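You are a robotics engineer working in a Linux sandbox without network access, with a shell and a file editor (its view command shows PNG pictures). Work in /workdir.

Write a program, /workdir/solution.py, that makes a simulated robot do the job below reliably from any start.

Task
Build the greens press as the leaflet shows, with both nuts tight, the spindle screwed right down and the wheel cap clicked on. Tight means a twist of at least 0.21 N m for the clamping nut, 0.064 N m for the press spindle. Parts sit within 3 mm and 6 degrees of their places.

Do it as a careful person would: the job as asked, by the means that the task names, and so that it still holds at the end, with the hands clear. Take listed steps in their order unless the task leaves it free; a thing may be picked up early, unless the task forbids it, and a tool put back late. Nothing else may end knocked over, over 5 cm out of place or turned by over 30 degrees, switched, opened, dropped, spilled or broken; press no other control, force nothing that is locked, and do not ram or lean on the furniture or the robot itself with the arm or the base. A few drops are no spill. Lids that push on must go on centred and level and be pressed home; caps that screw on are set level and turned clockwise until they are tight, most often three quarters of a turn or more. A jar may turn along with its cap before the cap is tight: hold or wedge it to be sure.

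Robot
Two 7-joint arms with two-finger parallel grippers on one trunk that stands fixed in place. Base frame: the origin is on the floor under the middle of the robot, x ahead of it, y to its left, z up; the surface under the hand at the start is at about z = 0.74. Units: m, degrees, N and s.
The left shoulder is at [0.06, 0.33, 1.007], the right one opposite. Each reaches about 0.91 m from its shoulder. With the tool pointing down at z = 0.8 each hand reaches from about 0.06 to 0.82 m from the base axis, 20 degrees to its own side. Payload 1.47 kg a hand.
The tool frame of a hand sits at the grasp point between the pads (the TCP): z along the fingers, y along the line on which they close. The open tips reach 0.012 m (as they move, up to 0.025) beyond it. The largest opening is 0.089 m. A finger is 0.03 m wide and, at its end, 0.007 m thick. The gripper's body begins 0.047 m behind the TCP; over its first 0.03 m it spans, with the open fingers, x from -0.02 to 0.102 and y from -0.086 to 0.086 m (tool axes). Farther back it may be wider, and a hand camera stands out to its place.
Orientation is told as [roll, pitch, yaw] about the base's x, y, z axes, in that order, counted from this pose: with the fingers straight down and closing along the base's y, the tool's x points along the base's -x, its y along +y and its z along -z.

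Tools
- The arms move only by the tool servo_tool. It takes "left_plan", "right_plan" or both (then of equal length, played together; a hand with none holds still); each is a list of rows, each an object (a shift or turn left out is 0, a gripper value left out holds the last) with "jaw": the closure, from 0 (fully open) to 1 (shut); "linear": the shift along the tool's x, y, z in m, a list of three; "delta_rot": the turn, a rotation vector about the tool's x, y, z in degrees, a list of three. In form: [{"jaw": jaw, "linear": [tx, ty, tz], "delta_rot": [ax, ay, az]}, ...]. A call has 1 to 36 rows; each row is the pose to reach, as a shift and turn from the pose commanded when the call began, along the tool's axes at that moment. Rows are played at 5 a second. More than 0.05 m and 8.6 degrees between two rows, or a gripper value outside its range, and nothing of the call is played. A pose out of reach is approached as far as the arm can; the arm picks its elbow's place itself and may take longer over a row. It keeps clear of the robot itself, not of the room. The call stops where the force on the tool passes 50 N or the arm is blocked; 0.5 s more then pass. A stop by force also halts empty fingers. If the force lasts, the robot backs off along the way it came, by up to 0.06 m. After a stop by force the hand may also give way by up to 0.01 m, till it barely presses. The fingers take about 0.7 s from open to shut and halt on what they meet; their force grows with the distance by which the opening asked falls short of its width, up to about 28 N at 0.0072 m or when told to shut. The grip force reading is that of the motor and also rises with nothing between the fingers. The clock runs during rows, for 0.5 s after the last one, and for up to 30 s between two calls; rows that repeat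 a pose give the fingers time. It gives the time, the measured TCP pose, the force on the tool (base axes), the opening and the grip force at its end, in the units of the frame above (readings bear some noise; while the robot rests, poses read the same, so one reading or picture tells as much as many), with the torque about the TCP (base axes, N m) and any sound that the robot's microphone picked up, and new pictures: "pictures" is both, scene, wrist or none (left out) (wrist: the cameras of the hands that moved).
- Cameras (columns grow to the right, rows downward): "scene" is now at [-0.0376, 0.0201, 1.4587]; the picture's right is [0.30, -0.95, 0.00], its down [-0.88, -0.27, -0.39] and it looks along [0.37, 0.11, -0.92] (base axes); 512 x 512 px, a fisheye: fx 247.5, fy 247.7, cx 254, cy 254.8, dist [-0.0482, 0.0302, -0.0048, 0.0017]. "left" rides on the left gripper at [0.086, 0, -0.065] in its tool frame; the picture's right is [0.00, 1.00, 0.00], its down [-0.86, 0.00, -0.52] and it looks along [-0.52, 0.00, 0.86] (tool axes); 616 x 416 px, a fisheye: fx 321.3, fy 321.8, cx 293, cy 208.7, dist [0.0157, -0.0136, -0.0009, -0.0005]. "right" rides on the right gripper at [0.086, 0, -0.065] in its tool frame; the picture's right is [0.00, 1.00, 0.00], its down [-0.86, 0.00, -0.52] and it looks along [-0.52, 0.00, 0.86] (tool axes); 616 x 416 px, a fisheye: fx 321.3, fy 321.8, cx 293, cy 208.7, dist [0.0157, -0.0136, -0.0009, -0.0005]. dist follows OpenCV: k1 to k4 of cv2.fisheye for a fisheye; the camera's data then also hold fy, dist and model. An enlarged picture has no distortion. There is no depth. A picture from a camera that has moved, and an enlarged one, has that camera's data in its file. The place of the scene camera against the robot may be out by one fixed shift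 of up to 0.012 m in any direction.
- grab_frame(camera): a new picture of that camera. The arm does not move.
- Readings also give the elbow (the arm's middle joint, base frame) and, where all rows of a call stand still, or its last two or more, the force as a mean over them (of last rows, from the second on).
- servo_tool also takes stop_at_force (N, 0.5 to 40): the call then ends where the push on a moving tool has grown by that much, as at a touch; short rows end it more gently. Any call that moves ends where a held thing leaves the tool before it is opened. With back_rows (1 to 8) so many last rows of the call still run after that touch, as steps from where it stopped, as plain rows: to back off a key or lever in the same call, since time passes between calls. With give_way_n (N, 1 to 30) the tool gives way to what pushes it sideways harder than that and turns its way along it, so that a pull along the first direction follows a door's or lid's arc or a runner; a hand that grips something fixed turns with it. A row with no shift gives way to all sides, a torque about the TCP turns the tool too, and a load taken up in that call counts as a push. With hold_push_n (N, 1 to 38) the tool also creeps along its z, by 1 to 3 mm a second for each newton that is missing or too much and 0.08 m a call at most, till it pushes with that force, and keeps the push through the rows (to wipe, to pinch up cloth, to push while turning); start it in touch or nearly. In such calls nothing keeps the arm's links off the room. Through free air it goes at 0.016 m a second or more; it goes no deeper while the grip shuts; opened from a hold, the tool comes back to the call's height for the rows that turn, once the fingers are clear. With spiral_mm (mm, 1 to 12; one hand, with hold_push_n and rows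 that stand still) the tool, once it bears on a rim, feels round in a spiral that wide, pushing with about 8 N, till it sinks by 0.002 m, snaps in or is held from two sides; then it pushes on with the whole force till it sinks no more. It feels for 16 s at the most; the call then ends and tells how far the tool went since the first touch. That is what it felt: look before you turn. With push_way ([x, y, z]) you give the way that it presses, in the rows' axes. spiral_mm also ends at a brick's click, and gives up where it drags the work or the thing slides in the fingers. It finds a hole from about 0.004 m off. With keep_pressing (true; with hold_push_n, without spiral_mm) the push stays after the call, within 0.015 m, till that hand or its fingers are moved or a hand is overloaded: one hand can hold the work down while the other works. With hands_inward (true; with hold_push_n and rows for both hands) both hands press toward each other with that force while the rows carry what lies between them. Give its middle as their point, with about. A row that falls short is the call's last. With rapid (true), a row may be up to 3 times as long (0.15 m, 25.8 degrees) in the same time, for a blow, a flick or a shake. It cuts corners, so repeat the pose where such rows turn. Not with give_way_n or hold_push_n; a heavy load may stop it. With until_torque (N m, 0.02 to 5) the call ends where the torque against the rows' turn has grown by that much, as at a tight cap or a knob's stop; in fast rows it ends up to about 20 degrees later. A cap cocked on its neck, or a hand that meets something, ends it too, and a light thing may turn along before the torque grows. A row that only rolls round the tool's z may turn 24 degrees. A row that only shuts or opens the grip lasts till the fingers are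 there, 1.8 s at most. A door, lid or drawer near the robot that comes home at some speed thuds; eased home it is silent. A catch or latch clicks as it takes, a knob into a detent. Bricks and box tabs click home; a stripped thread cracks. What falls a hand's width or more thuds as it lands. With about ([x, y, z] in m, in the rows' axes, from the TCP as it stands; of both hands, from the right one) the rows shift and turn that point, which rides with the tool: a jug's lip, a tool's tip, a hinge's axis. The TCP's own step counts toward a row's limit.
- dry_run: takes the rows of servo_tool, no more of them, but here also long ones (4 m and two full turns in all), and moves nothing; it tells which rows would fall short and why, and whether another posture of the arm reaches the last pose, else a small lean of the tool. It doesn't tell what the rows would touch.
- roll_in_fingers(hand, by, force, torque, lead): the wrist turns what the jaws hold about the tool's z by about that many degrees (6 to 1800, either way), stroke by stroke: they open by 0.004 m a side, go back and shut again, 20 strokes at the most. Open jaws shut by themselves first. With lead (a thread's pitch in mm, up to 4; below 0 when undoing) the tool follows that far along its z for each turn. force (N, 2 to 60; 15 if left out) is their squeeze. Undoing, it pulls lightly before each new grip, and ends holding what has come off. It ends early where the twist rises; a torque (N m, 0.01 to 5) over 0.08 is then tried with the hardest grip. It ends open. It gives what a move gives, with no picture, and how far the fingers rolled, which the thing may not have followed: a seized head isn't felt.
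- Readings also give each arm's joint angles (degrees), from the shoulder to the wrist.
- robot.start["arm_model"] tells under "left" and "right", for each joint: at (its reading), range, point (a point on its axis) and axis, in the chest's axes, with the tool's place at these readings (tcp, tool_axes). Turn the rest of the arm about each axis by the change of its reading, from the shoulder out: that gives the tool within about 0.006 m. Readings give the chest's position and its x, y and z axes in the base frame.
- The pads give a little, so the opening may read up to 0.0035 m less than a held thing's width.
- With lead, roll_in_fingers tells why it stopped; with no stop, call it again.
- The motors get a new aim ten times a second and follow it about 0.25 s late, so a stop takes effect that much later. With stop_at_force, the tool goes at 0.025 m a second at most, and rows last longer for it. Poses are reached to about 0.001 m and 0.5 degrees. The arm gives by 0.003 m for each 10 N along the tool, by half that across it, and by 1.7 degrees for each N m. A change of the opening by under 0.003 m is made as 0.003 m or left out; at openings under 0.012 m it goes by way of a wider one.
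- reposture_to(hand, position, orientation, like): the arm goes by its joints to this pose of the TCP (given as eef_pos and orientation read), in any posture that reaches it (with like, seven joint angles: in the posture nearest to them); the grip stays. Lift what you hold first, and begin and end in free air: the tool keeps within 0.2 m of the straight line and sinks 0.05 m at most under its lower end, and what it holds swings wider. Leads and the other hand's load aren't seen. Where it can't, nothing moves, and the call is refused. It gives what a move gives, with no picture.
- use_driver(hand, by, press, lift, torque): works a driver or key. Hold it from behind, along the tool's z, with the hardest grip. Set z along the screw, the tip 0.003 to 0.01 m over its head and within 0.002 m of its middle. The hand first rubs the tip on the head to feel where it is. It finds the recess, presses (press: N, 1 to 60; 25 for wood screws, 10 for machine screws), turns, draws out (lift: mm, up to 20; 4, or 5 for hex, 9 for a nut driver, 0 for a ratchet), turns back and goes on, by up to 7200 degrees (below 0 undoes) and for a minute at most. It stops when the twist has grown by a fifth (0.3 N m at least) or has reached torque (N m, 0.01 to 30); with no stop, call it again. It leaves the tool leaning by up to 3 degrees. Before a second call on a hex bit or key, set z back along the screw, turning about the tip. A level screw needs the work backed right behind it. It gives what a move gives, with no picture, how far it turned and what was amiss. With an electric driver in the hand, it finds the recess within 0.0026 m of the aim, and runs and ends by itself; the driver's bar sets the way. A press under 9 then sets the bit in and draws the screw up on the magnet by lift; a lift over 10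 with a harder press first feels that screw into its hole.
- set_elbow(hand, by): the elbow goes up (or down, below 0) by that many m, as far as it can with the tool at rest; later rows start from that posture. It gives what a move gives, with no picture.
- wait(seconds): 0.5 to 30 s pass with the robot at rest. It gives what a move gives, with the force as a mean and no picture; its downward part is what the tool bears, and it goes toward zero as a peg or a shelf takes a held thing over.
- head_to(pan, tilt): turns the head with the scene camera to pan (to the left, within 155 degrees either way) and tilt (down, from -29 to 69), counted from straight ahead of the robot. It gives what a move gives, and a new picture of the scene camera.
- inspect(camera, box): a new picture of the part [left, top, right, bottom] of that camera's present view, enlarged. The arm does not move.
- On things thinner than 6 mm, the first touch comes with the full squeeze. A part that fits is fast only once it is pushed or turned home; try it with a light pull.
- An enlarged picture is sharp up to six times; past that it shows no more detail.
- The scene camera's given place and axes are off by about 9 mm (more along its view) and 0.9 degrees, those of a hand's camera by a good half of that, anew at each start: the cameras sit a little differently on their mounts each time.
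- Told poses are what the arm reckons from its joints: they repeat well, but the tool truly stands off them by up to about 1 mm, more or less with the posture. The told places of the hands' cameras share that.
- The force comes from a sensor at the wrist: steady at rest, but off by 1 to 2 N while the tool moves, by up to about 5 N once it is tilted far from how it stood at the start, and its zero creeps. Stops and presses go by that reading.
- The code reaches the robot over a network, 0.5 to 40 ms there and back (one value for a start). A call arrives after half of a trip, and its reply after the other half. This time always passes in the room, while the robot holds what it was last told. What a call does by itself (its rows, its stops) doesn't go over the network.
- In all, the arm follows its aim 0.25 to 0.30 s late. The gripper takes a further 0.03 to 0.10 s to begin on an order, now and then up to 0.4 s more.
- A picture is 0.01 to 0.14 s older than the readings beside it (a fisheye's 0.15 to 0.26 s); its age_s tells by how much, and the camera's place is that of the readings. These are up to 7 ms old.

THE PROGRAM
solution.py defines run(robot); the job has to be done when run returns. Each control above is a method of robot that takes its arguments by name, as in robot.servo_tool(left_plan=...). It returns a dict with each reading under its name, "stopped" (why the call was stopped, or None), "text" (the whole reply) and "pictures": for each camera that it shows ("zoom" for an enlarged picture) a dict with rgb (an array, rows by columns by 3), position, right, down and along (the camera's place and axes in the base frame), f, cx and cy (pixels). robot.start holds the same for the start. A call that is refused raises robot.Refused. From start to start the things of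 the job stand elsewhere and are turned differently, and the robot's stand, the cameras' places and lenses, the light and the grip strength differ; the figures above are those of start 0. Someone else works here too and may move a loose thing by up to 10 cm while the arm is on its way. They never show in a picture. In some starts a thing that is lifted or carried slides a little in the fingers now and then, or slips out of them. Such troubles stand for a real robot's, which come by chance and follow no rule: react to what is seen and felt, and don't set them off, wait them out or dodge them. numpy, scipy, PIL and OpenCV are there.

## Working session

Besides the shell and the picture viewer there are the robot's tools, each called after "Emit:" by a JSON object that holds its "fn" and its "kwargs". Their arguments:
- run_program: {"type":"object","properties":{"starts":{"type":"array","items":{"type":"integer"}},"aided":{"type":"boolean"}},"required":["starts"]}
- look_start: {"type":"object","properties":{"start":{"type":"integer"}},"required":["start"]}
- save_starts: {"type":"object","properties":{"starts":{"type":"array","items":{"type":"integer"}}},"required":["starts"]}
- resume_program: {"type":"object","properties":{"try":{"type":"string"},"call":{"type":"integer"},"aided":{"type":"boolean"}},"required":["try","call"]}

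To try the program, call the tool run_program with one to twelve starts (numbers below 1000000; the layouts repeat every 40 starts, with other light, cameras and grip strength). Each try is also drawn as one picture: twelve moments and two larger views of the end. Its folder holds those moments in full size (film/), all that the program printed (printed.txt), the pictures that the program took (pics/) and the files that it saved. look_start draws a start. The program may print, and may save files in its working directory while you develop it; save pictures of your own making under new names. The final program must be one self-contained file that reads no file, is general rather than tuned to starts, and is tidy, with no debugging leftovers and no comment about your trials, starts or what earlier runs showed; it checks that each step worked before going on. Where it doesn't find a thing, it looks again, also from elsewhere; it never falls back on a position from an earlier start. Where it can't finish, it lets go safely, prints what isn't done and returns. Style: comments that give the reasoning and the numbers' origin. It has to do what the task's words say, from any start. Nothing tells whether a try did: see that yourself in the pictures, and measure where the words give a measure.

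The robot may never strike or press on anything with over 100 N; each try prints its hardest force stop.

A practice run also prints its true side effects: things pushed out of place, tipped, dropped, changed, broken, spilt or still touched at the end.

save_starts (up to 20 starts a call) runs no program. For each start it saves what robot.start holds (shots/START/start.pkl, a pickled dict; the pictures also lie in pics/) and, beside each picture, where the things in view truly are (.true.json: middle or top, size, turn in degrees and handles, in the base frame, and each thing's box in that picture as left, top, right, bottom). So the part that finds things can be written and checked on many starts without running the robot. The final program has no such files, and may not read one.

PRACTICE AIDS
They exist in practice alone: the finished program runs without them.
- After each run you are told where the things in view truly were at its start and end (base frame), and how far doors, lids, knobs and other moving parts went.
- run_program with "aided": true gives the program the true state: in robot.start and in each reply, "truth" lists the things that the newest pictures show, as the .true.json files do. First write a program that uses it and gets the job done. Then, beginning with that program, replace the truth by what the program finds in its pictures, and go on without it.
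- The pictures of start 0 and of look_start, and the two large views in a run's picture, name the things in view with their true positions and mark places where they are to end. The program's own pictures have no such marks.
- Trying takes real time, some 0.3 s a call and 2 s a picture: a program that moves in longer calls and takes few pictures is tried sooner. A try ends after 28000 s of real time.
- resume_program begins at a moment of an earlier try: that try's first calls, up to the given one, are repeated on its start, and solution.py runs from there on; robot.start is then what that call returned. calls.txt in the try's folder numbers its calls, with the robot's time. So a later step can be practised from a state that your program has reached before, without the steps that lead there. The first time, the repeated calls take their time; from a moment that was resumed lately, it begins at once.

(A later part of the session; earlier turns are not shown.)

View /tmp/v.png

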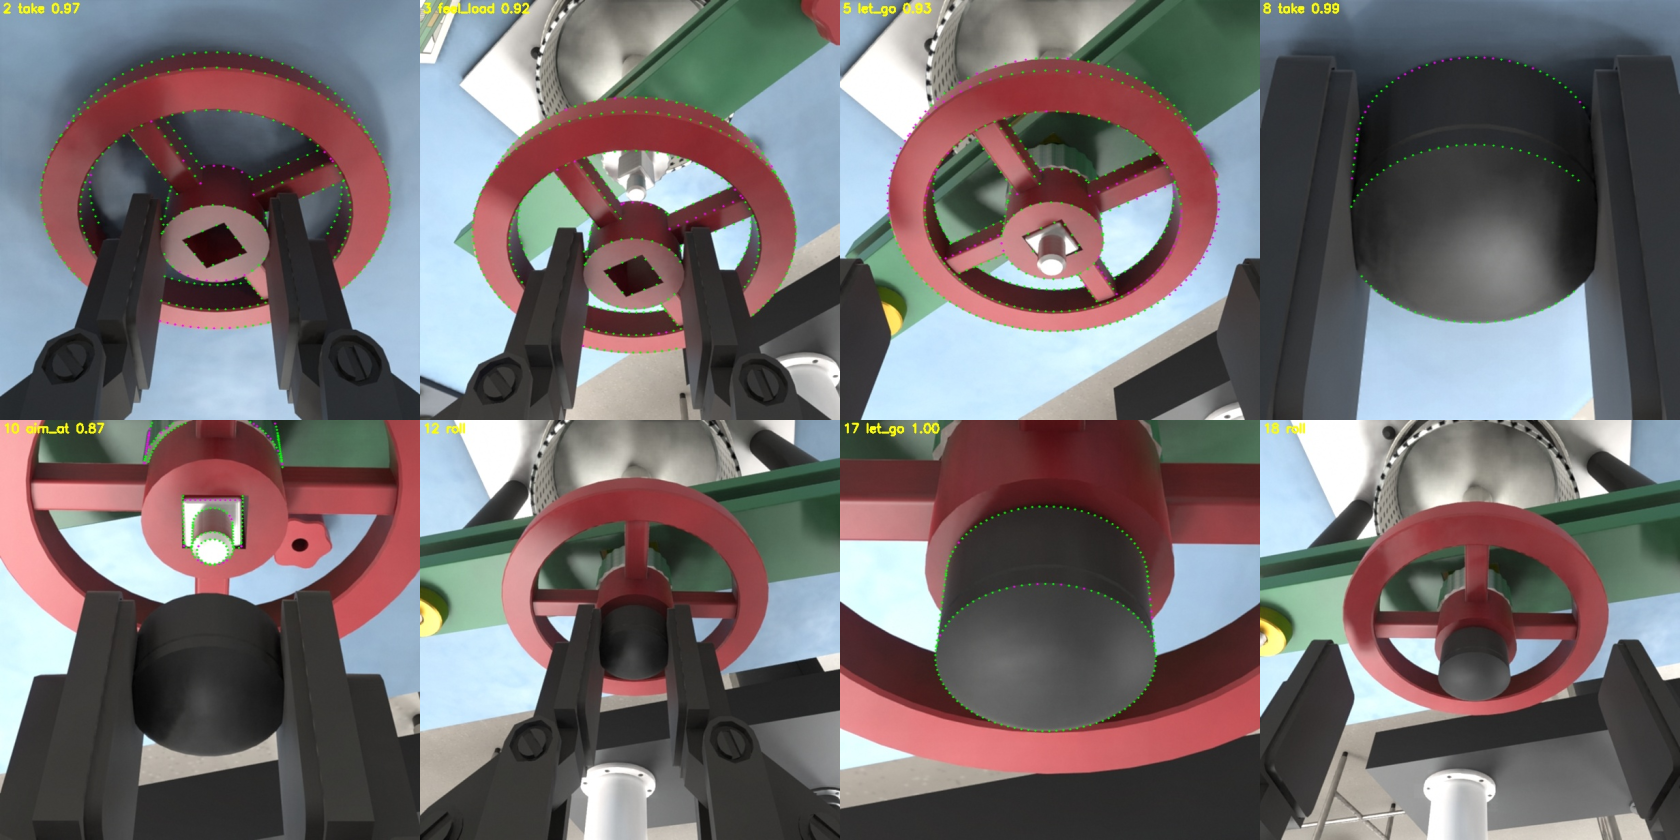

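```bash
cd /workdir; ls; wc -l src/*.py dev/*.py; cat dev/mk.sh; cat src/p1_geom.py src/p2_shapes.py
```

```text
__pycache__
dev
pics
runs
shots
solution.py
src
start0
   75 src/p1_geom.py
  265 src/p2_shapes.py
  240 src/p3_vision.py
  122 src/p4_find.py
  236 src/p5_arm.py
   63 src/p6_plan.py
  323 src/p7_cell.py
   41 dev/base.py
   35 dev/cam.py
   15 dev/det.py
   56 dev/dims.py
    4 dev/ed.py
   76 dev/h_base.py
   24 dev/h_cal.py
   52 dev/h_dims.py
   23 dev/h_survey.py
   24 dev/h_t1.py
   28 dev/h_t2.py
    7 dev/ov.py
   15 dev/st.py
   28 dev/sv.py
   22 dev/tools.py
 1774 total
#!/bin/bash
# builds solution.py from the parts, plus an optional harness
cd /workdir; cat src/p*.py "$@" > solution.py; python3 -m py_compile solution.py
from itertools import product

import cv2
import numpy as np
from scipy.ndimage import maximum_filter1d
from scipy.optimize import least_squares
from scipy.spatial.transform import Rotation

MM = 0.001
TABLE = 0.74        # height of the table top, from the robot's description


# --------------------------------------------------------------------------
# Poses are 4 x 4 matrices in the base frame; angles are in degrees.
# --------------------------------------------------------------------------

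def frame(position=(0, 0, 0), axes=np.eye(3)):
    pose = np.eye(4)
    pose[:3, :3], pose[:3, 3] = axes, position
    return pose


def turn(order, *angles):
    """Turns about the moving axes named in `order`, as a pose."""
    angles = angles if len(angles) > 1 else angles[0]
    return frame(axes=Rotation.from_euler(order, angles, degrees=True).as_matrix())


def shift(x=0.0, y=0.0, z=0.0):
    return frame((x, y, z))


def standing(x, y, z=TABLE, yaw=0.0):
    return shift(x, y, z) @ turn("Z", yaw)


def small(step):
    """The pose made of a shift (step[:3]) and a rotation vector (step[3:])."""
    return frame(step[:3], Rotation.from_rotvec(step[3:], degrees=True).as_matrix())


def as_step(pose):
    return np.r_[pose[:3, 3], Rotation.from_matrix(pose[:3, :3]).as_rotvec(degrees=True)]


def inverse(pose):
    return frame(-pose[:3, :3].T @ pose[:3, 3], pose[:3, :3].T)


def carry(pose, points):
    return np.asarray(points, float) @ pose[:3, :3].T + pose[:3, 3]


def bearing(vector):
    return float(np.degrees(np.arctan2(vector[1], vector[0])))


def heading(angle):
    return np.array([np.cos(np.radians(angle)), np.sin(np.radians(angle)), 0.0])


def wrap(angle, period=360.0):
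    return (angle + period / 2) % period - period / 2


def lean(pose):
    """How far the z axis of a pose is from upright."""
    return float(np.degrees(np.arccos(np.clip(pose[2, 2], -1, 1))))


def apart(a, b):
    """Distance between two poses, seen from above."""
    return float(np.linalg.norm(a[:2, 3] - b[:2, 3]))


# --------------------------------------------------------------------------
# Shapes. The same models serve to find a part in a picture and to keep the
# hand clear of it.
# --------------------------------------------------------------------------

class Solid:
    """A section swept along z. All sizes are given in mm.

    The section is a point (which gives round things), a box with the half
    sides `box`, or a six-lobed star. `profile` lists (z, growth): the section
    grows outward by that much at that height, which also makes chamfers.
    A solid that isn't `drawn` is only an obstacle; it may `slant` along x."""

    def __init__(self, profile, box=None, lobes=0.0, at=(0, 0), hole=False, drawn=True, slant=0.0):
        self.z, self.grow = np.array(profile, float).T * MM
        self.box = None if box is None else np.array(box) * MM
        self.lobes, self.at = lobes * MM, np.array(at) * MM
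        self.hole, self.drawn, self.slant = hole, drawn, slant

    def distance(self, points):
        """Roughly the distance of points from the surface; negative inside."""
        z = points[..., 2]
        x, y = points[..., 0] - self.at[0] - self.slant * z, points[..., 1] - self.at[1]
        if self.box is not None:
            side = np.maximum(np.abs(x) - self.box[0], np.abs(y) - self.box[1])
        else:
            side = np.hypot(x, y)
            if self.lobes:
                side = side - self.lobes * np.cos(6 * np.arctan2(y, x))
        side = np.maximum(side - np.interp(z, self.z, self.grow), self.z[0] - z)
        return side if self.hole else np.maximum(side, z - self.z[-1])      # holes are open above

    def scatter(self):
        """Random points in and about the solid, one in 8 cubic mm."""
        half = self.grow.max() + (np.full(2, self.lobes) if self.box is None else self.box)
        low, high = np.r_[self.at - half, self.z[0]], np.r_[self.at + half, self.z[-1]]
        return np.random.default_rng(0).uniform(low, high, (int(np.prod(high - low) / 8e-9), 3))

    def curves(self, eye, spacing):
        """Its edges and its outline as seen from `eye`, as lines of points."""
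        def line(a, b):
            return np.linspace(a, b, max(3, int(np.linalg.norm(np.subtract(b, a)) / spacing)))

        centre = np.r_[self.at, 0.0]
        signs = np.array([(1, 1), (-1, 1), (-1, -1), (1, -1), (1, 1)])
        rings = list(zip(self.z, self.grow))
        for z, grow in rings:
            if self.box is not None:
                corners = np.c_[signs * (self.box + grow), np.full(5, z)] + centre
                yield from (line(a, b) for a, b in zip(corners, corners[1:]))
            elif grow > 0:
                angle = np.linspace(0, 2 * np.pi, max(16, int(2 * np.pi * grow / spacing)))
                r = grow + self.lobes * np.cos(6 * angle)
                yield np.c_[r * np.cos(angle), r * np.sin(angle), np.full(len(r), z)] + centre
        to_eye = (eye - centre)[:2]
        for (z0, r0), (z1, r1) in zip(rings, rings[1:]):
            if z1 - z0 < 3 * MM or self.lobes or self.hole:
                continue
            if self.box is not None:
                for sign in signs[:4]:
                    yield line(np.r_[sign * (self.box + r0), z0],
                               np.r_[sign * (self.box + r1), z1]) + centre
            elif np.linalg.norm(to_eye) > max(r0, r1):
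                opening = np.degrees(np.arccos(r0 / np.linalg.norm(to_eye)))
                for sign in (-1, 1):
                    way = heading(bearing(to_eye) + sign * opening)
                    yield line(way * r0 + (0, 0, z0), way * r1 + (0, 0, z1)) + centre


class Shape:
    """A thing made of solids, with its origin in the middle of its underside.

    period: the turn about z after which it is the same again; 0 if it is round.
    rests: the poses, counted from the table top, in which it may be found.
    pinches: the places where it may be gripped."""

    def __init__(self, name, colour, period, solids, rests=(np.eye(4),), pinches=()):
        self.name, self.colour, self.period = name, colour, period
        self.solids, self.rests, self.pinches = solids, rests, pinches
        full = [s for s in solids if not s.hole]
        self.height = max(s.z[-1] for s in full)
        self.radius = max(np.linalg.norm(np.abs(s.at) + s.box + s.grow.max()) if s.box is not None
                          else np.linalg.norm(s.at) + s.grow.max() + s.lobes for s in full)
        # Points inside it: they stand for its bulk, and a picture shows its colour there.
        cloud = np.vstack([s.scatter() for s in full if s.drawn])
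        self.body = np.random.default_rng(0).permutation(cloud[self.distance(cloud) < 0])[:300]

    def distance(self, points):
        result = np.inf
        for solid in self.solids:       # a hole cuts the solids listed before it
            own = solid.distance(points)
            result = np.maximum(result, -own) if solid.hole else np.minimum(result, own)
        return result

    def hides(self, points, eye):
        """Which points (in the shape's frame) the shape hides from the eye."""
        rays = eye - points
        length = np.linalg.norm(rays, axis=1, keepdims=True)
        rays = rays / length
        # Only the stretch of each ray within the shape's bounding ball is walked.
        middle, ball = (0, 0, self.height / 2), np.hypot(self.radius, self.height / 2)
        nearest = np.sum((middle - points) * rays, axis=1, keepdims=True)
        half = np.sqrt(np.maximum(0, ball ** 2 + nearest ** 2 - np.sum(
            (middle - points) ** 2, axis=1, keepdims=True)))
        first, last = np.clip(nearest - half, 0, length), np.clip(nearest + half, 0, length)
        hidden = (last > first)[:, 0]
        if hidden.any():
            steps = (first + (last - first) * np.linspace(0.06, 1, 50) ** 2)[hidden]
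            walked = points[hidden, None] + rays[hidden, None] * steps[..., None]
            hidden[hidden] = (self.distance(walked) < -0.08 * MM).any(axis=1)
        return hidden

    def edges(self, eye, spacing):
        """Points on the edges that the eye sees, and the edges' directions."""
        curves = [c for s in self.solids if s.drawn for c in s.curves(eye, spacing)]
        points = np.vstack([(c[1:] + c[:-1]) / 2 for c in curves])
        ways = np.vstack([np.diff(c, axis=0) for c in curves])
        keep = (np.abs(self.distance(points)) < 0.3 * MM) & ~self.hides(points, eye)
        return points[keep], ways[keep] / np.linalg.norm(ways[keep], axis=1, keepdims=True)


def barrel(radius, z0, z1, chamfer=0.0, **more):
    """A cylinder whose upper edge is chamfered."""
    top = [(z1 - chamfer, radius), (z1, radius - chamfer)] if chamfer else [(z1, radius)]
    return Solid([(z0, radius)] + top, **more)


def brick(length, width, z0, z1, **more):
    return Solid([(z0, 0), (z1, 0)], box=(length / 2, width / 2), **more)


def bore(radius, z0, z1, chamfer=0.0, **more):
    """A round hole. It overshoots a little so that it leaves no skin."""
    return barrel(radius, z0 - 0.1, z1 + 0.1, -chamfer, hole=True, **more)


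def slot(side, z0, z1):
    return brick(side, side, z0 - 0.1, z1 + 0.1, hole=True)


class Pinch:
    """A grip across `width` on the line through (x, y), closing along y. All in mm.

    The tips stay above the height `low`, and the part lies `bite` deep between
    the pads. The grip can be repeated every `every` degrees round the part."""

    def __init__(self, width, low, bite, x=0, y=0, every=15):
        self.width, self.low, self.bite, self.at = width * MM, low * MM, bite * MM, (x * MM, y * MM)
        self.spins = range(0, 360, every)


def lying(height, tip=90.0, middle=0.0):
    """A part tipped over by `tip` degrees; the point `middle` mm up its axis is `height` mm high."""
    return shift(z=height * MM) @ turn("Y", tip) @ shift(z=-middle * MM)


# The sizes (mm) were measured in enlarged pictures of the parts.
ROD_X = 105
STAND = Shape("press stand", "metal", 180, [
    brick(260, 170, 0, 10),
    *[Solid([(10, 5), (160, 5), (161, 4), (180, 4), (181, 3)], at=(x, 0)) for x in (-ROD_X, ROD_X)],
    *[Solid([(10, 5), (12, 5), (20, 0.5)], at=(x, y))
      for x in (-57.8, 57.8) for y in (-57.8, 57.8)]])
# A flat pad bridges a curved wall, so these 3 mm walls grip like 4.6 mm ones.
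DISH = Shape("drip dish", "white", 0, [barrel(75, 0, 28), bore(72, 4, 28)],
             pinches=[Pinch(4.6, 7, 10, y=y) for y in (-72.7, 72.7)])
CUP = Shape("strainer cup", "metal", 0, [barrel(68, 0, 60), bore(65, 4, 60)],
            pinches=[Pinch(4.8, 30, 12, y=y) for y in (-65.6, 65.6)])
TRIVET = Shape("cross trivet", "black", 90, [brick(138, 12, 0, 12), brick(12, 138, 0, 12)],
               pinches=[Pinch(12, 1.5, 5, x=x, every=90) for x in (-26, 26)])
PLATE = Shape("press plate", "white", 0, [barrel(62, 0, 6), barrel(12, 6, 75)],
              pinches=[Pinch(24, 46, 12)])
SLEEVE = Shape("long sleeve", "black", 0, [barrel(11, 0, 110, 0.6), bore(5.4, 0, 110, 0.9)],
               rests=[shift(z=8 * MM)], pinches=[Pinch(22, 76, 12)])
BEAM = Shape("cross beam", "green", 180, [
    brick(250, 39.9, 0.1, 11.9), slot(25.2, 0.1, 11.9),
    *[bore(5.85, 0.1, 11.9, at=(x, 0)) for x in (-ROD_X, ROD_X)]],
             pinches=[Pinch(40, 1.5, 5, x=x, every=180) for x in (0, -50, 50)])
SPACER = Shape("short spacer", "white", 0, [barrel(11, 0, 16, 0.6), bore(5.3, 0, 16, 0.6)],
               pinches=[Pinch(22, 2, 7)])
BUSH = Shape("square bush", "brass", 90, [brick(24, 24, 0, 10), brick(36, 36, 10, 26), bore(7, 0, 26)],
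             pinches=[Pinch(36, 12, 7, every=90)])
WASHER = Shape("thick washer", "brass", 0, [barrel(13, 0, 8, 0.6), bore(5.3, 0, 8, 0.6)],
               pinches=[Pinch(26, 1.5, 3)])
NUT = Shape("clamping nut", "red", 60,
            [barrel(9, 0, 5), barrel(15.5, 5, 17, 0.8, lobes=1.25), bore(4.3, 0, 17)],
            pinches=[Pinch(29.6, 3, 7, every=60)])
# How the spindle's square is turned matters only once the wheel has to go on it.
SHAFT = [barrel(6.9, 0, 52), barrel(15.5, 52, 67, 0.8), barrel(4, 85, 94, 1)]
SPINDLE = Shape("press spindle", "metal", 0, SHAFT + [barrel(7, 67, 85, drawn=False)],
                rests=[lying(15.7, 80, 52), np.eye(4)],
                pinches=[Pinch(31.5, 54, 9), Pinch(31.5, 44, 11), Pinch(31.5, 44, 6)])
SQUARED_SPINDLE = Shape("press spindle", "metal", 90, SHAFT + [brick(11.8, 11.8, 67, 85)])
WHEEL = Shape("hand wheel", "red", 90,
              [barrel(50, 0, 9.7), bore(39, 0, 9.7), brick(80, 7.8, 1, 8), brick(7.8, 80, 1, 8),
               barrel(15, 0, 17), slot(13.1, 0, 17)],
              pinches=[Pinch(30, 11, 3)])
CAP = Shape("wheel cap", "black", 0, [Solid([(0, 12), (11.5, 12), (14, 0)])],
            pinches=[Pinch(24, 2.5, 4.5)])
BLOCK = Shape("spindle block", "wood", 90, [brick(56, 56, 0, 40), bore(7.9, 4, 40)])
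# The part of the rack that one sleeve stands on.
PEG = Shape("rack peg", "wood", 0, [barrel(32, 0, 8), barrel(4, 8, 48)])
# An A3 page that leans back by 30 degrees, away from the robot. Of its base only the front is seen.
LEAFLET = Shape("leaflet", "metal", 180,
                [brick(40, 420, 0, 3), brick(192, 418, 0, 3, at=(77, 0), drawn=False),
                 brick(60, 418, 3, 260, at=(11, 0), drawn=False, slant=0.577)],
                rests=[turn("Z", -90)])


class Thing:
    def __init__(self, shape, pose):
        self.shape, self.pose = shape, pose

    def middle(self):
        return carry(self.pose, (0, 0, self.shape.height / 2))

    def points(self):
        return carry(self.pose, self.shape.body)

    def likely_turns(self, most):
        """The turns about the vertical that are worth trying in a search."""
        upright_and_round = self.shape.period == 0 and abs(self.pose[2, 2]) > 0.99
        return (0,) if upright_and_round else np.linspace(-most, most, 1 + 2 * int(np.ceil(most / 4)))

    def overlaps(self, other, share=0.1):
        """Whether the other one takes up this share of its room."""
        inside = other.shape.distance(carry(inverse(other.pose) @ self.pose, self.shape.body))
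        return (inside < 0.5 * MM).mean() > share


def clearance(balls, things):
    """The smallest gap between balls (x, y, z, radius) and the table or these things."""
    gap = (balls[:, 2] - balls[:, 3]).min() - TABLE
    for thing in things:
        bound = np.hypot(thing.shape.radius, thing.shape.height / 2)
        near = balls[np.linalg.norm(balls[:, :3] - thing.middle(), axis=1) - balls[:, 3] < bound + gap]
        if len(near):
            gap = min(gap, (thing.shape.distance(carry(inverse(thing.pose), near[:, :3])) - near[:, 3]).min())
    return gap


def hand_balls(opening):
    """Balls (x, y, z, radius) that fill the hand, in the tool's frame; sizes from pictures of it.

    The fingers are true to size. The rest is some 5 mm stouter than it is."""
    face, tip = opening / 2 / MM, tip_length(opening) / MM
    finger = ([(x, face + 3.5, tip - 3.5, 3.5) for x in (-11.5, -5.7, 0, 5.7, 11.5)]
              + [(x, face + 6.5, tip - z, 6.5) for x in (-8.5, 0, 8.5) for z in (13, 22, 31, 40)]
              + [(x, face + y, tip - z, 9) for x in (-9, 9)
                 for y, z in ((9, 50), (18, 52), (28, 58), (37, 66), (32, 78))]
              + [(0, 32, -72, 25), (0, 24, -100, 35), (0, 14, -140, 45)])
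    rest = [(0, 0, -72, 25), (0, 0, -185, 48), (0, 0, -240, 58), (0, 50, -160, 28), (-42, 0, -85, 22),
            (-42, 0, -108, 22), (94, 0, -78, 29), (65, 0, -100, 22), (40, 0, -120, 22)]
    return np.vstack([finger, np.multiply(finger, (1, -1, 1, 1)), rest]) * MM


def tip_length(opening):
    """How far the fingertips reach beyond the TCP; they swing on 55 mm links."""
    return float(np.sqrt(0.055 ** 2 - (opening / 2 - 0.009) ** 2) - 0.0305)


def carry_balls(pose, balls):
    return np.c_[carry(pose, balls[:, :3]), balls[:, 3]]
```

```bash
cd /workdir; cat src/p3_vision.py src/p4_find.py
```

```text
# --------------------------------------------------------------------------
# Pictures, and fitting shapes to the edges in them
# --------------------------------------------------------------------------

# Bounds on (warmth, greenness, lightness): log ratios of the colour channels, counted from
# those of the blue table, which takes out the camera's colour cast and exposure.
COLOURS = {"table": ((-0.2, -0.07, -9), (0.13, 0.07, 9)),
           "white": ((0.22, -0.08, -0.15), (0.55, 0.08, 9)),
           "black": ((0.13, -0.08, -9), (0.55, 0.08, -0.3)),
           "metal": ((0.13, -0.08, -9), (0.55, 0.08, 9)),
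           "green": ((-0.2, 0.12, -9), (0.4, 9, 9)),
           "red": ((0.55, -9, -9), (9, -0.17, 9)),
           "brass": ((0.5, 0.07, -9), (9, 9, 9)),
           "wood": ((0.58, -0.1, -9), (1.25, 0.1, 9))}


class View:
    """A picture with its camera. `hand` holds the balls of the hand that is in it."""

    def __init__(self, picture, fix=np.eye(4), hand=()):
        axes = np.array([picture["right"], picture["down"], picture["along"]], float).T
        self.told = frame(picture["position"], Rotation.from_matrix(axes).as_matrix())
        self.focal = np.array([picture["f"], picture.get("fy", picture["f"])])
        self.centre = np.array([picture["cx"], picture["cy"]])
        self.fisheye = picture.get("dist")
        self.rgb = np.asarray(picture["rgb"])
        # On a log scale an edge between two dark faces counts like one between bright ones.
        self.tone = cv2.GaussianBlur(np.log(self.rgb.astype(np.float32) + 30), (0, 0), 0.8)
        self.hidden_by = []     # things that may stand in the way
        self.hand, self.colours = hand, {}
        self.correct(fix)

    def correct(self, fix):
        """Go from the camera's told pose to its true one, and blank out the fingers."""
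        self.pose = self.told @ fix
        self.open = np.zeros(self.rgb.shape[:2], np.uint8)
        self.open[3:-3, 3:-3] = 1
        for *centre, radius in self.hand:
            local = carry(inverse(self.pose), centre)
            if local[2] > 0.5 * np.linalg.norm(local) > radius:
                ring = local + (radius + MM) * np.array([heading(a) for a in range(0, 360, 30)])
                cv2.fillConvexPoly(self.open, self.lens(ring).astype(np.int32), 0)

    def coloured(self, name):
        """A map that is 1 where the picture has this colour."""
        if not self.colours:
            red, green, blue = cv2.split(np.log(
                cv2.GaussianBlur(self.rgb.astype(np.float32), (0, 0), 0.7) + 12))
            hue = np.dstack([red - blue, green - (red + blue) / 2, (red + green + blue) / 3])
            # The table is the bluest large thing in sight.
            table = hue[..., 0] < np.percentile(hue[..., 0], 8) + 0.08
            hue -= np.median(hue[table], axis=0)
            self.colours = {key: np.all((hue > low) & (hue < high), axis=2).astype(np.uint8)
                            for key, (low, high) in COLOURS.items()}
        return self.colours[name]

    def bend(self, angle):
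        return 1 + sum(k * angle ** (2 * i + 2) for i, k in enumerate(self.fisheye))

    def lens(self, local):
        """Pixels of points given in the camera's frame."""
        if self.fisheye is None:
            flat = local[..., :2] / np.maximum(local[..., 2:], 1e-6)
        else:
            off = np.linalg.norm(local[..., :2], axis=-1, keepdims=True) + 1e-12
            angle = np.arctan2(off, local[..., 2:])
            flat = local[..., :2] / off * angle * self.bend(np.minimum(angle, 1.3))
        return flat * self.focal + self.centre

    def pixels(self, points):
        return self.lens(carry(inverse(self.pose), points))

    def on_level(self, pixels, z):
        """Where the rays through these pixels meet the height z."""
        flat = (np.asarray(pixels, float) - self.centre) / self.focal
        ahead = np.ones(flat.shape[:-1] + (1,))
        if self.fisheye is not None:
            angle = bent = np.linalg.norm(flat, axis=-1, keepdims=True) + 1e-12
            for _ in range(6):
                angle = bent / self.bend(angle)
            flat, ahead = flat / bent * np.sin(angle), np.cos(angle)
        rays = np.concatenate([flat, ahead], axis=-1) @ self.pose[:3, :3].T
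        return self.pose[:3, 3] + rays * (z - self.pose[2, 3]) / np.minimum(rays[..., 2:], -1e-3)

    def read(self, image, pixels):
        """Whether a map is set at these pixels; outside the picture it is not."""
        if not pixels.size:
            return np.zeros(pixels.shape[:-1], bool)
        grid = pixels.reshape(len(pixels) if pixels.ndim > 1 else 1, -1, 2).astype(np.float32)
        return cv2.remap(image, grid, None, cv2.INTER_NEAREST).reshape(pixels.shape[:-1]) > 0

    def shows(self, pixels):
        return self.read(self.open, pixels)

    def scale(self, point):
        """Pixels per metre at this point."""
        return self.focal[0] / np.linalg.norm(point - self.pose[:3, 3])

    def edges(self, shape, pose):
        """The edge points of a shape (in its frame) that this picture should show."""
        eye = self.pose[:3, 3]
        spacing = np.clip(shape.radius / 18, 0.8 * MM, 4 * MM)
        points, ways = shape.edges(carry(inverse(pose), eye), spacing)
        keep = self.shows(self.pixels(carry(pose, points)))
        for other in self.hidden_by:
            back = inverse(other.pose)
            keep[keep] = ~other.shape.hides(carry(back @ pose, points[keep]), carry(back, eye))
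        return points[keep], ways[keep]

    def outline(self, local_pose, points, ways):
        """Pixels and unit normals of edge points, for a pose in the camera's frame."""
        pixels = self.lens(carry(local_pose, points))
        along = self.lens(carry(local_pose, points + ways * 0.1 * MM)) - pixels
        along /= np.linalg.norm(along, axis=1, keepdims=True) + 1e-12
        return pixels, along[:, ::-1] * (1, -1)

    def nearest_edges(self, pixels, normals, reach):
        """Offset (px) along each normal to the likeliest edge, and how clear that edge is."""
        offsets = np.arange(-int(reach) - 3, int(reach) + 4)
        profile = 0
        for aside in (-1.5, 0, 1.5):        # three lines side by side average the grain away
            start = pixels + aside * normals[:, ::-1] * (1, -1)
            grid = (start[:, None] + offsets[:, None] * normals[:, None]).astype(np.float32)
            profile = profile + cv2.remap(self.tone, grid, None, cv2.INTER_LINEAR,
                                          borderMode=cv2.BORDER_REPLICATE) / 3
        slope = np.linalg.norm(profile[:, 2:] - profile[:, :-2], axis=2) / 2
        before, here, after = slope[:, :-2], slope[:, 1:-1], slope[:, 2:]
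        peak = (here >= before) & (here > after) & (here > 0.012)
        where = offsets[2:-2] + 0.5 * (after - before) / np.maximum(2 * here - before - after, 1e-6)
        clear = peak * here ** 2 / (here ** 2 + 0.035 ** 2)
        best = np.argmax(clear * np.exp(-2 * (where * peak / reach) ** 2), axis=1)
        rows = np.arange(len(pixels))
        return (where * peak)[rows, best], clear[rows, best]

    def edge_field(self, blur):
        """Edge direction at each pixel as a doubled angle, weighted by clearness and spread."""
        gx = cv2.Sobel(self.tone, -1, 1, 0, scale=1 / 8)
        gy = cv2.Sobel(self.tone, -1, 0, 1, scale=1 / 8)
        xx, yy, xy = (gx * gx).sum(2), (gy * gy).sum(2), (gx * gy).sum(2)
        field = np.dstack([xx - yy, 2 * xy]) / (xx + yy + 0.05 ** 2)[..., None]
        return cv2.GaussianBlur(field, (0, 0), blur)


def search(views, shape, guess, span, yaws=(0,)):
    """The best pose on a grid of level shifts (up to `span`) and turns about the vertical."""
    step = max(span / 10, 0.5 * MM)
    line = np.arange(-span, span + step / 2, step)
    shifts = np.stack(np.meshgrid(line, line, [0.0]), axis=-1).reshape(-1, 3)
    poses = [frame(guess[:3, 3], (turn("Z", yaw) @ guess)[:3, :3]) for yaw in yaws]
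    scores = np.zeros((len(poses), len(shifts))) - 1e-3 * np.linalg.norm(shifts, axis=1)
    for view in views:
        field = view.edge_field(max(1.0, 0.7 * step * view.scale(guess[:3, 3])))
        for score, pose in zip(scores, poses):
            points, ways = view.edges(shape, pose)
            if len(points) >= 10:
                _, normals = view.outline(inverse(view.pose) @ pose, points, ways)
                doubled = np.c_[normals[:, 0] ** 2 - normals[:, 1] ** 2, 2 * normals.prod(axis=1)]
                grid = view.pixels(carry(pose, points) + shifts[:, None]).astype(np.float32)
                score += (cv2.remap(field, grid, None, cv2.INTER_LINEAR) * doubled).sum(2).mean(1)
    best_pose, best_shift = np.unravel_index(scores.argmax(), scores.shape)
    return shift(*shifts[best_shift]) @ poses[best_pose]


def adjust(sightings, sigma, reach):
    """Robust least squares on the distances between model edges and picture edges.

    A sighting is (view, shape, place); place(x) gives the shape's pose in that
    camera's frame for the unknowns x, which are expected within `sigma` of 0.
    Edges are first sought within `reach` (m), then ever closer.
    Returns x and the share of the model's edges that the pictures confirm."""
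    sigma = np.asarray(sigma, float)
    free, x = np.flatnonzero(sigma), np.zeros(len(sigma))
    support = 0.0
    for stage in np.geomspace(reach, 0.4 * MM, 4):
        samples = [view.edges(shape, view.pose @ place(x)) for view, shape, place in sightings]
        for _ in range(3):
            rows, misses, hits = [np.diag(1 / sigma[free])], [-x[free] / sigma[free]], []
            for (view, _, place), (points, ways) in zip(sightings, samples):
                if len(points) < 10:
                    continue
                pose = place(x)
                scale = view.focal[0] / np.linalg.norm(carry(pose, points.mean(0)))
                window = max(2.0, stage * scale)
                pixels, normals = view.outline(pose, points, ways)
                offset, clear = view.nearest_edges(pixels, normals, window)
                hits.append((clear > 0.2) & (np.abs(offset) < max(1.2, 0.35 * MM * scale)))
                # Errors along an edge go together: a picture counts as 16 points, each good
                # to a third of the window.
                weight = (np.sqrt(clear * 16 / len(points)) * 3 / window) / (1 + (2 * offset / window) ** 2)
                slopes = []
                for i in free:
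                    step = np.eye(len(x))[i] * sigma[i] * 1e-3
                    moved = view.lens(carry(place(x + step), points)) - pixels
                    slopes.append((moved * normals).sum(1) / step[i])
                rows.append(np.array(slopes).T * weight[:, None])
                misses.append(offset * weight)
            x[free] += np.linalg.lstsq(np.vstack(rows), np.concatenate(misses), rcond=None)[0]
            support = float(np.concatenate(hits).mean()) if hits else 0.0
    return x, support


def fit(views, shape, guess, sigma, reach=2 * MM, axes=np.eye(3)):
    """Refine a pose. `sigma` tells how far it may shift along and turn about `axes`."""
    pivot = frame(carry(guess, (0, 0, shape.height / 2)), axes)

    def moved(x):
        return pivot @ small(x) @ inverse(pivot) @ guess

    x, support = adjust([(v, shape, lambda x, v=v: inverse(v.pose) @ moved(x)) for v in views],
                        sigma, reach)
    return moved(x), support


def calibrate(views, thing, span):
    """The correction of a hand camera's pose, from views of one thing lying on the table.

    Seen from several sides, the thing seems to stand in several places; the
    correction is the one that makes them agree. It is sought within `span`."""
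    shape, seen = thing.shape, []
    for view in views:
        # Most of the error lies along the view, where it changes the apparent size.
        guesses = [search([view], shape, shift(z=dz) @ thing.pose, 2.5 * span)
                   for dz in np.linspace(-span, span, 1 + 2 * int(span / (6 * MM)))]
        pose, _ = max((fit([view], shape, guess, [0.005] * 3 + [0.3, 0.3, 3], 3 * MM)
                       for guess in guesses), key=lambda result: result[1])
        seen.append(carry(inverse(view.pose) @ pose, np.zeros(3)))

    def local(view, x):         # x: camera correction (6), then the thing's shift and turn (6)
        return inverse(view.pose @ small(x[:6])) @ thing.pose @ small(x[6:])

    # The robot's description gives about 5 mm and half a degree for the camera.
    sigma = np.array([0.006, 0.006, 0.01, 0.5, 0.5, 0.5, 0.02, 0.02, 0, 0, 0, 3])
    rough = sigma * least_squares(lambda u: np.r_[np.concatenate(
        [local(v, u * sigma)[:3, 3] - point for v, point in zip(views, seen)]) / MM, u],
        np.zeros(12), loss="soft_l1").x
    x, support = adjust([(v, shape, lambda x, v=v: local(v, rough + x)) for v in views], sigma, 3 * MM)
    x += rough
    return small(x[:6]), thing.pose @ small(x[6:]), support


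# --------------------------------------------------------------------------
# Finding things anywhere on the table: first by colour, then by their edges
# --------------------------------------------------------------------------

class Survey:
    """Views of the table, laid over a grid of cells and layers above it."""

    CELL, LAYER = 2.5 * MM, 8 * MM
    AREA = ((0.1, 1.05), (-0.55, 0.95))     # a little more than the hands reach, in x and y

    def __init__(self, views):
        self.views, self.layers, self.maps = views, {}, {}
        self.grid = np.stack(np.meshgrid(*[np.arange(*span, self.CELL) for span in self.AREA],
                                         indexing="ij"), axis=-1)
        # The table top is the convex hull of the larger patches of its colour.
        blue = sum(view.read(view.coloured("table"), pixels) * weight - 0.5 * weight
                   for view, (pixels, weight) in zip(views, self.layer(0))) > 0
        blue = cv2.morphologyEx(blue.astype(np.uint8), cv2.MORPH_OPEN, np.ones((9, 9)))
        self.table = np.zeros_like(blue)
        if blue.any():
            cv2.fillConvexPoly(self.table, cv2.convexHull(cv2.findNonZero(blue)), 1)
        # How far each cell is from the table's edge; negative outside.
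        self.inland = self.CELL * (cv2.distanceTransform(self.table, cv2.DIST_L2, 3)
                                   - cv2.distanceTransform(1 - self.table, cv2.DIST_L2, 3))

    def layer(self, number):
        """For each view, the pixels of a layer's cells and how much they count."""
        if number not in self.layers:
            points = np.insert(self.grid, 2, TABLE + (number + 0.5) * self.LAYER, axis=2)
            self.layers[number] = []
            for view in self.views:
                pixels, rays = view.pixels(points).astype(np.float32), view.pose[:3, 3] - points
                # Steep views count most, since little is hidden from them.
                steep = (rays[..., 2] / np.linalg.norm(rays, axis=2)).astype(np.float32) ** 6
                self.layers[number].append((pixels, steep * (steep > 0.02) * view.shows(pixels)))
        return self.layers[number]

    def evidence(self, colour, number):
        """Two maps: that a cell is filled with this colour, and that it is free of it.

        One view that sees the table or a wooden holder through a cell proves it free.
        Beyond the table's edge the grey floor tells little either way."""
        if (colour, number) not in self.maps:
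            filled, total, free = 0, 1e-3, 0
            for view, (pixels, weight) in zip(self.views, self.layer(number)):
                own = view.read(view.coloured(colour), pixels)
                ground = view.read(view.coloured("table") | view.coloured("wood"), pixels)
                filled, total = filled + own * weight, total + weight
                free = np.maximum(free, (weight > 0) * ~own * np.float32(0.4 + 0.6 * ground))
            self.maps[colour, number] = (filled / total * np.float32(0.7 + 0.3 * self.table),
                                         np.where(self.table, free, np.float32(0.8)))
        return self.maps[colour, number]

    def average(self, colour, kind, points):
        """The mean evidence at these points, with their origin put on each cell in turn."""
        return sum(np.roll(self.evidence(colour, int(max(0, z) / self.LAYER))[kind],
                           (-round(x / self.CELL), -round(y / self.CELL)), axis=(0, 1))
                   for x, y, z in points) / len(points)

    def room(self, things):
        """A map of how far each cell is from these things, up to 0.1 m."""
        room = np.full(self.table.shape, 0.1)
        for thing in things:
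            near = np.abs(self.grid - thing.middle()[:2]).max(axis=2) < thing.shape.radius + 0.1
            floor = np.insert(self.grid[near], 2, TABLE + 2 * MM, axis=1)
            room[near] = np.minimum(room[near], thing.shape.distance(carry(inverse(thing.pose), floor)))
        return room

    def matches(self, shape, rest, allowed, count):
        """The allowed places where the shape's colour fills it and the table shows round it."""
        bulk = carry(rest, shape.body)
        # The border: points a little outside the shape, as seen from above.
        ways = np.random.default_rng(0).uniform(0, 360, len(bulk))
        border = bulk + (5 * MM + shape.radius / 8) * np.array([heading(way) for way in ways])
        plumb = border[:, None] * (1, 1, 0) + np.linspace((0, 0, MM), (0, 0, bulk[:, 2].max()), 30)
        gaps = shape.distance(carry(inverse(rest), plumb)).min(axis=1)
        border = border[gaps > 0.6 * gaps.max()][:32]

        span = max(1, shape.period) if lean(rest) % 180 < 1 else 360
        size = np.linalg.norm(bulk[:, :2], axis=1).max()
        yaws = np.arange(0, span, np.clip(0.5 / size, 5, 20))
        # Squaring the border's share tells a whole thing from the rim of a larger one.
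        scores = np.array([self.average(shape.colour, 0, carry(turn("Z", yaw), bulk[:32])) * allowed
                           * self.average(shape.colour, 1, carry(turn("Z", yaw), border)) ** 2 for yaw in yaws])
        for _ in range(count):
            k, i, j = np.unravel_index(scores.argmax(), scores.shape)
            if scores[k, i, j] < 0.2:
                break
            yield scores[k, i, j], Thing(shape, standing(*self.grid[i, j], TABLE, yaws[k]) @ rest)
            near = np.linalg.norm(self.grid - self.grid[i, j], axis=2) < max(0.02, size / 2)
            scores[(np.abs(wrap(yaws - yaws[k], span)) < 95)[:, None, None] & near] = 0

    def detect(self, shape, known, about, within):
        """Likely things of this shape, besides the known ones, as (score, thing); the best first."""
        # Only the wooden block shares its place with another thing.
        allowed = ((self.room([other for other in known if other.shape is not BLOCK]) > 0)
                   & (self.inland > (-0.01 if shape in (SPINDLE, LEAFLET) else 0.01))
                   & (np.linalg.norm(self.grid - about[:2], axis=2) < within))
        results = []
        for rest in shape.rests:
            # The floor and the wall beside the table are grey and white, which makes for false leads.
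            for colour, thing in self.matches(shape, rest, allowed, 14 if shape in (SPINDLE, SPACER) else 5):
                body = carry(thing.pose, shape.body)
                views = sorted(self.views, key=lambda v: v.scale(thing.middle())
                               * v.shows(v.pixels(body)).mean())[-2:]
                for view in views:
                    view.hidden_by = known
                span = 6 * MM + max(shape.radius, shape.height * np.sin(np.radians(lean(rest)))) / 8
                thing.pose, support = fit(
                    views, shape, search(views, shape, thing.pose, span, thing.likely_turns(8)),
                    [0.005, 0.005, 0, 0, 0, 4], span / 3)
                # What is mostly hidden may match by chance.
                eye = views[-1].pose[:3, 3]
                hidden = np.any([other.shape.hides(carry(inverse(other.pose), body), carry(inverse(other.pose), eye))
                                 for other in known if other.shape is LEAFLET] + [np.zeros(len(body), bool)], axis=0)
                results.append((colour * support * (1 - hidden.mean()), thing))
        found = []
        for score, thing in sorted(results, key=lambda result: -result[0]):
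            if not any(thing.overlaps(other) for other in known + [other for _, other in found]):
                found.append((score, thing))
        return found
```

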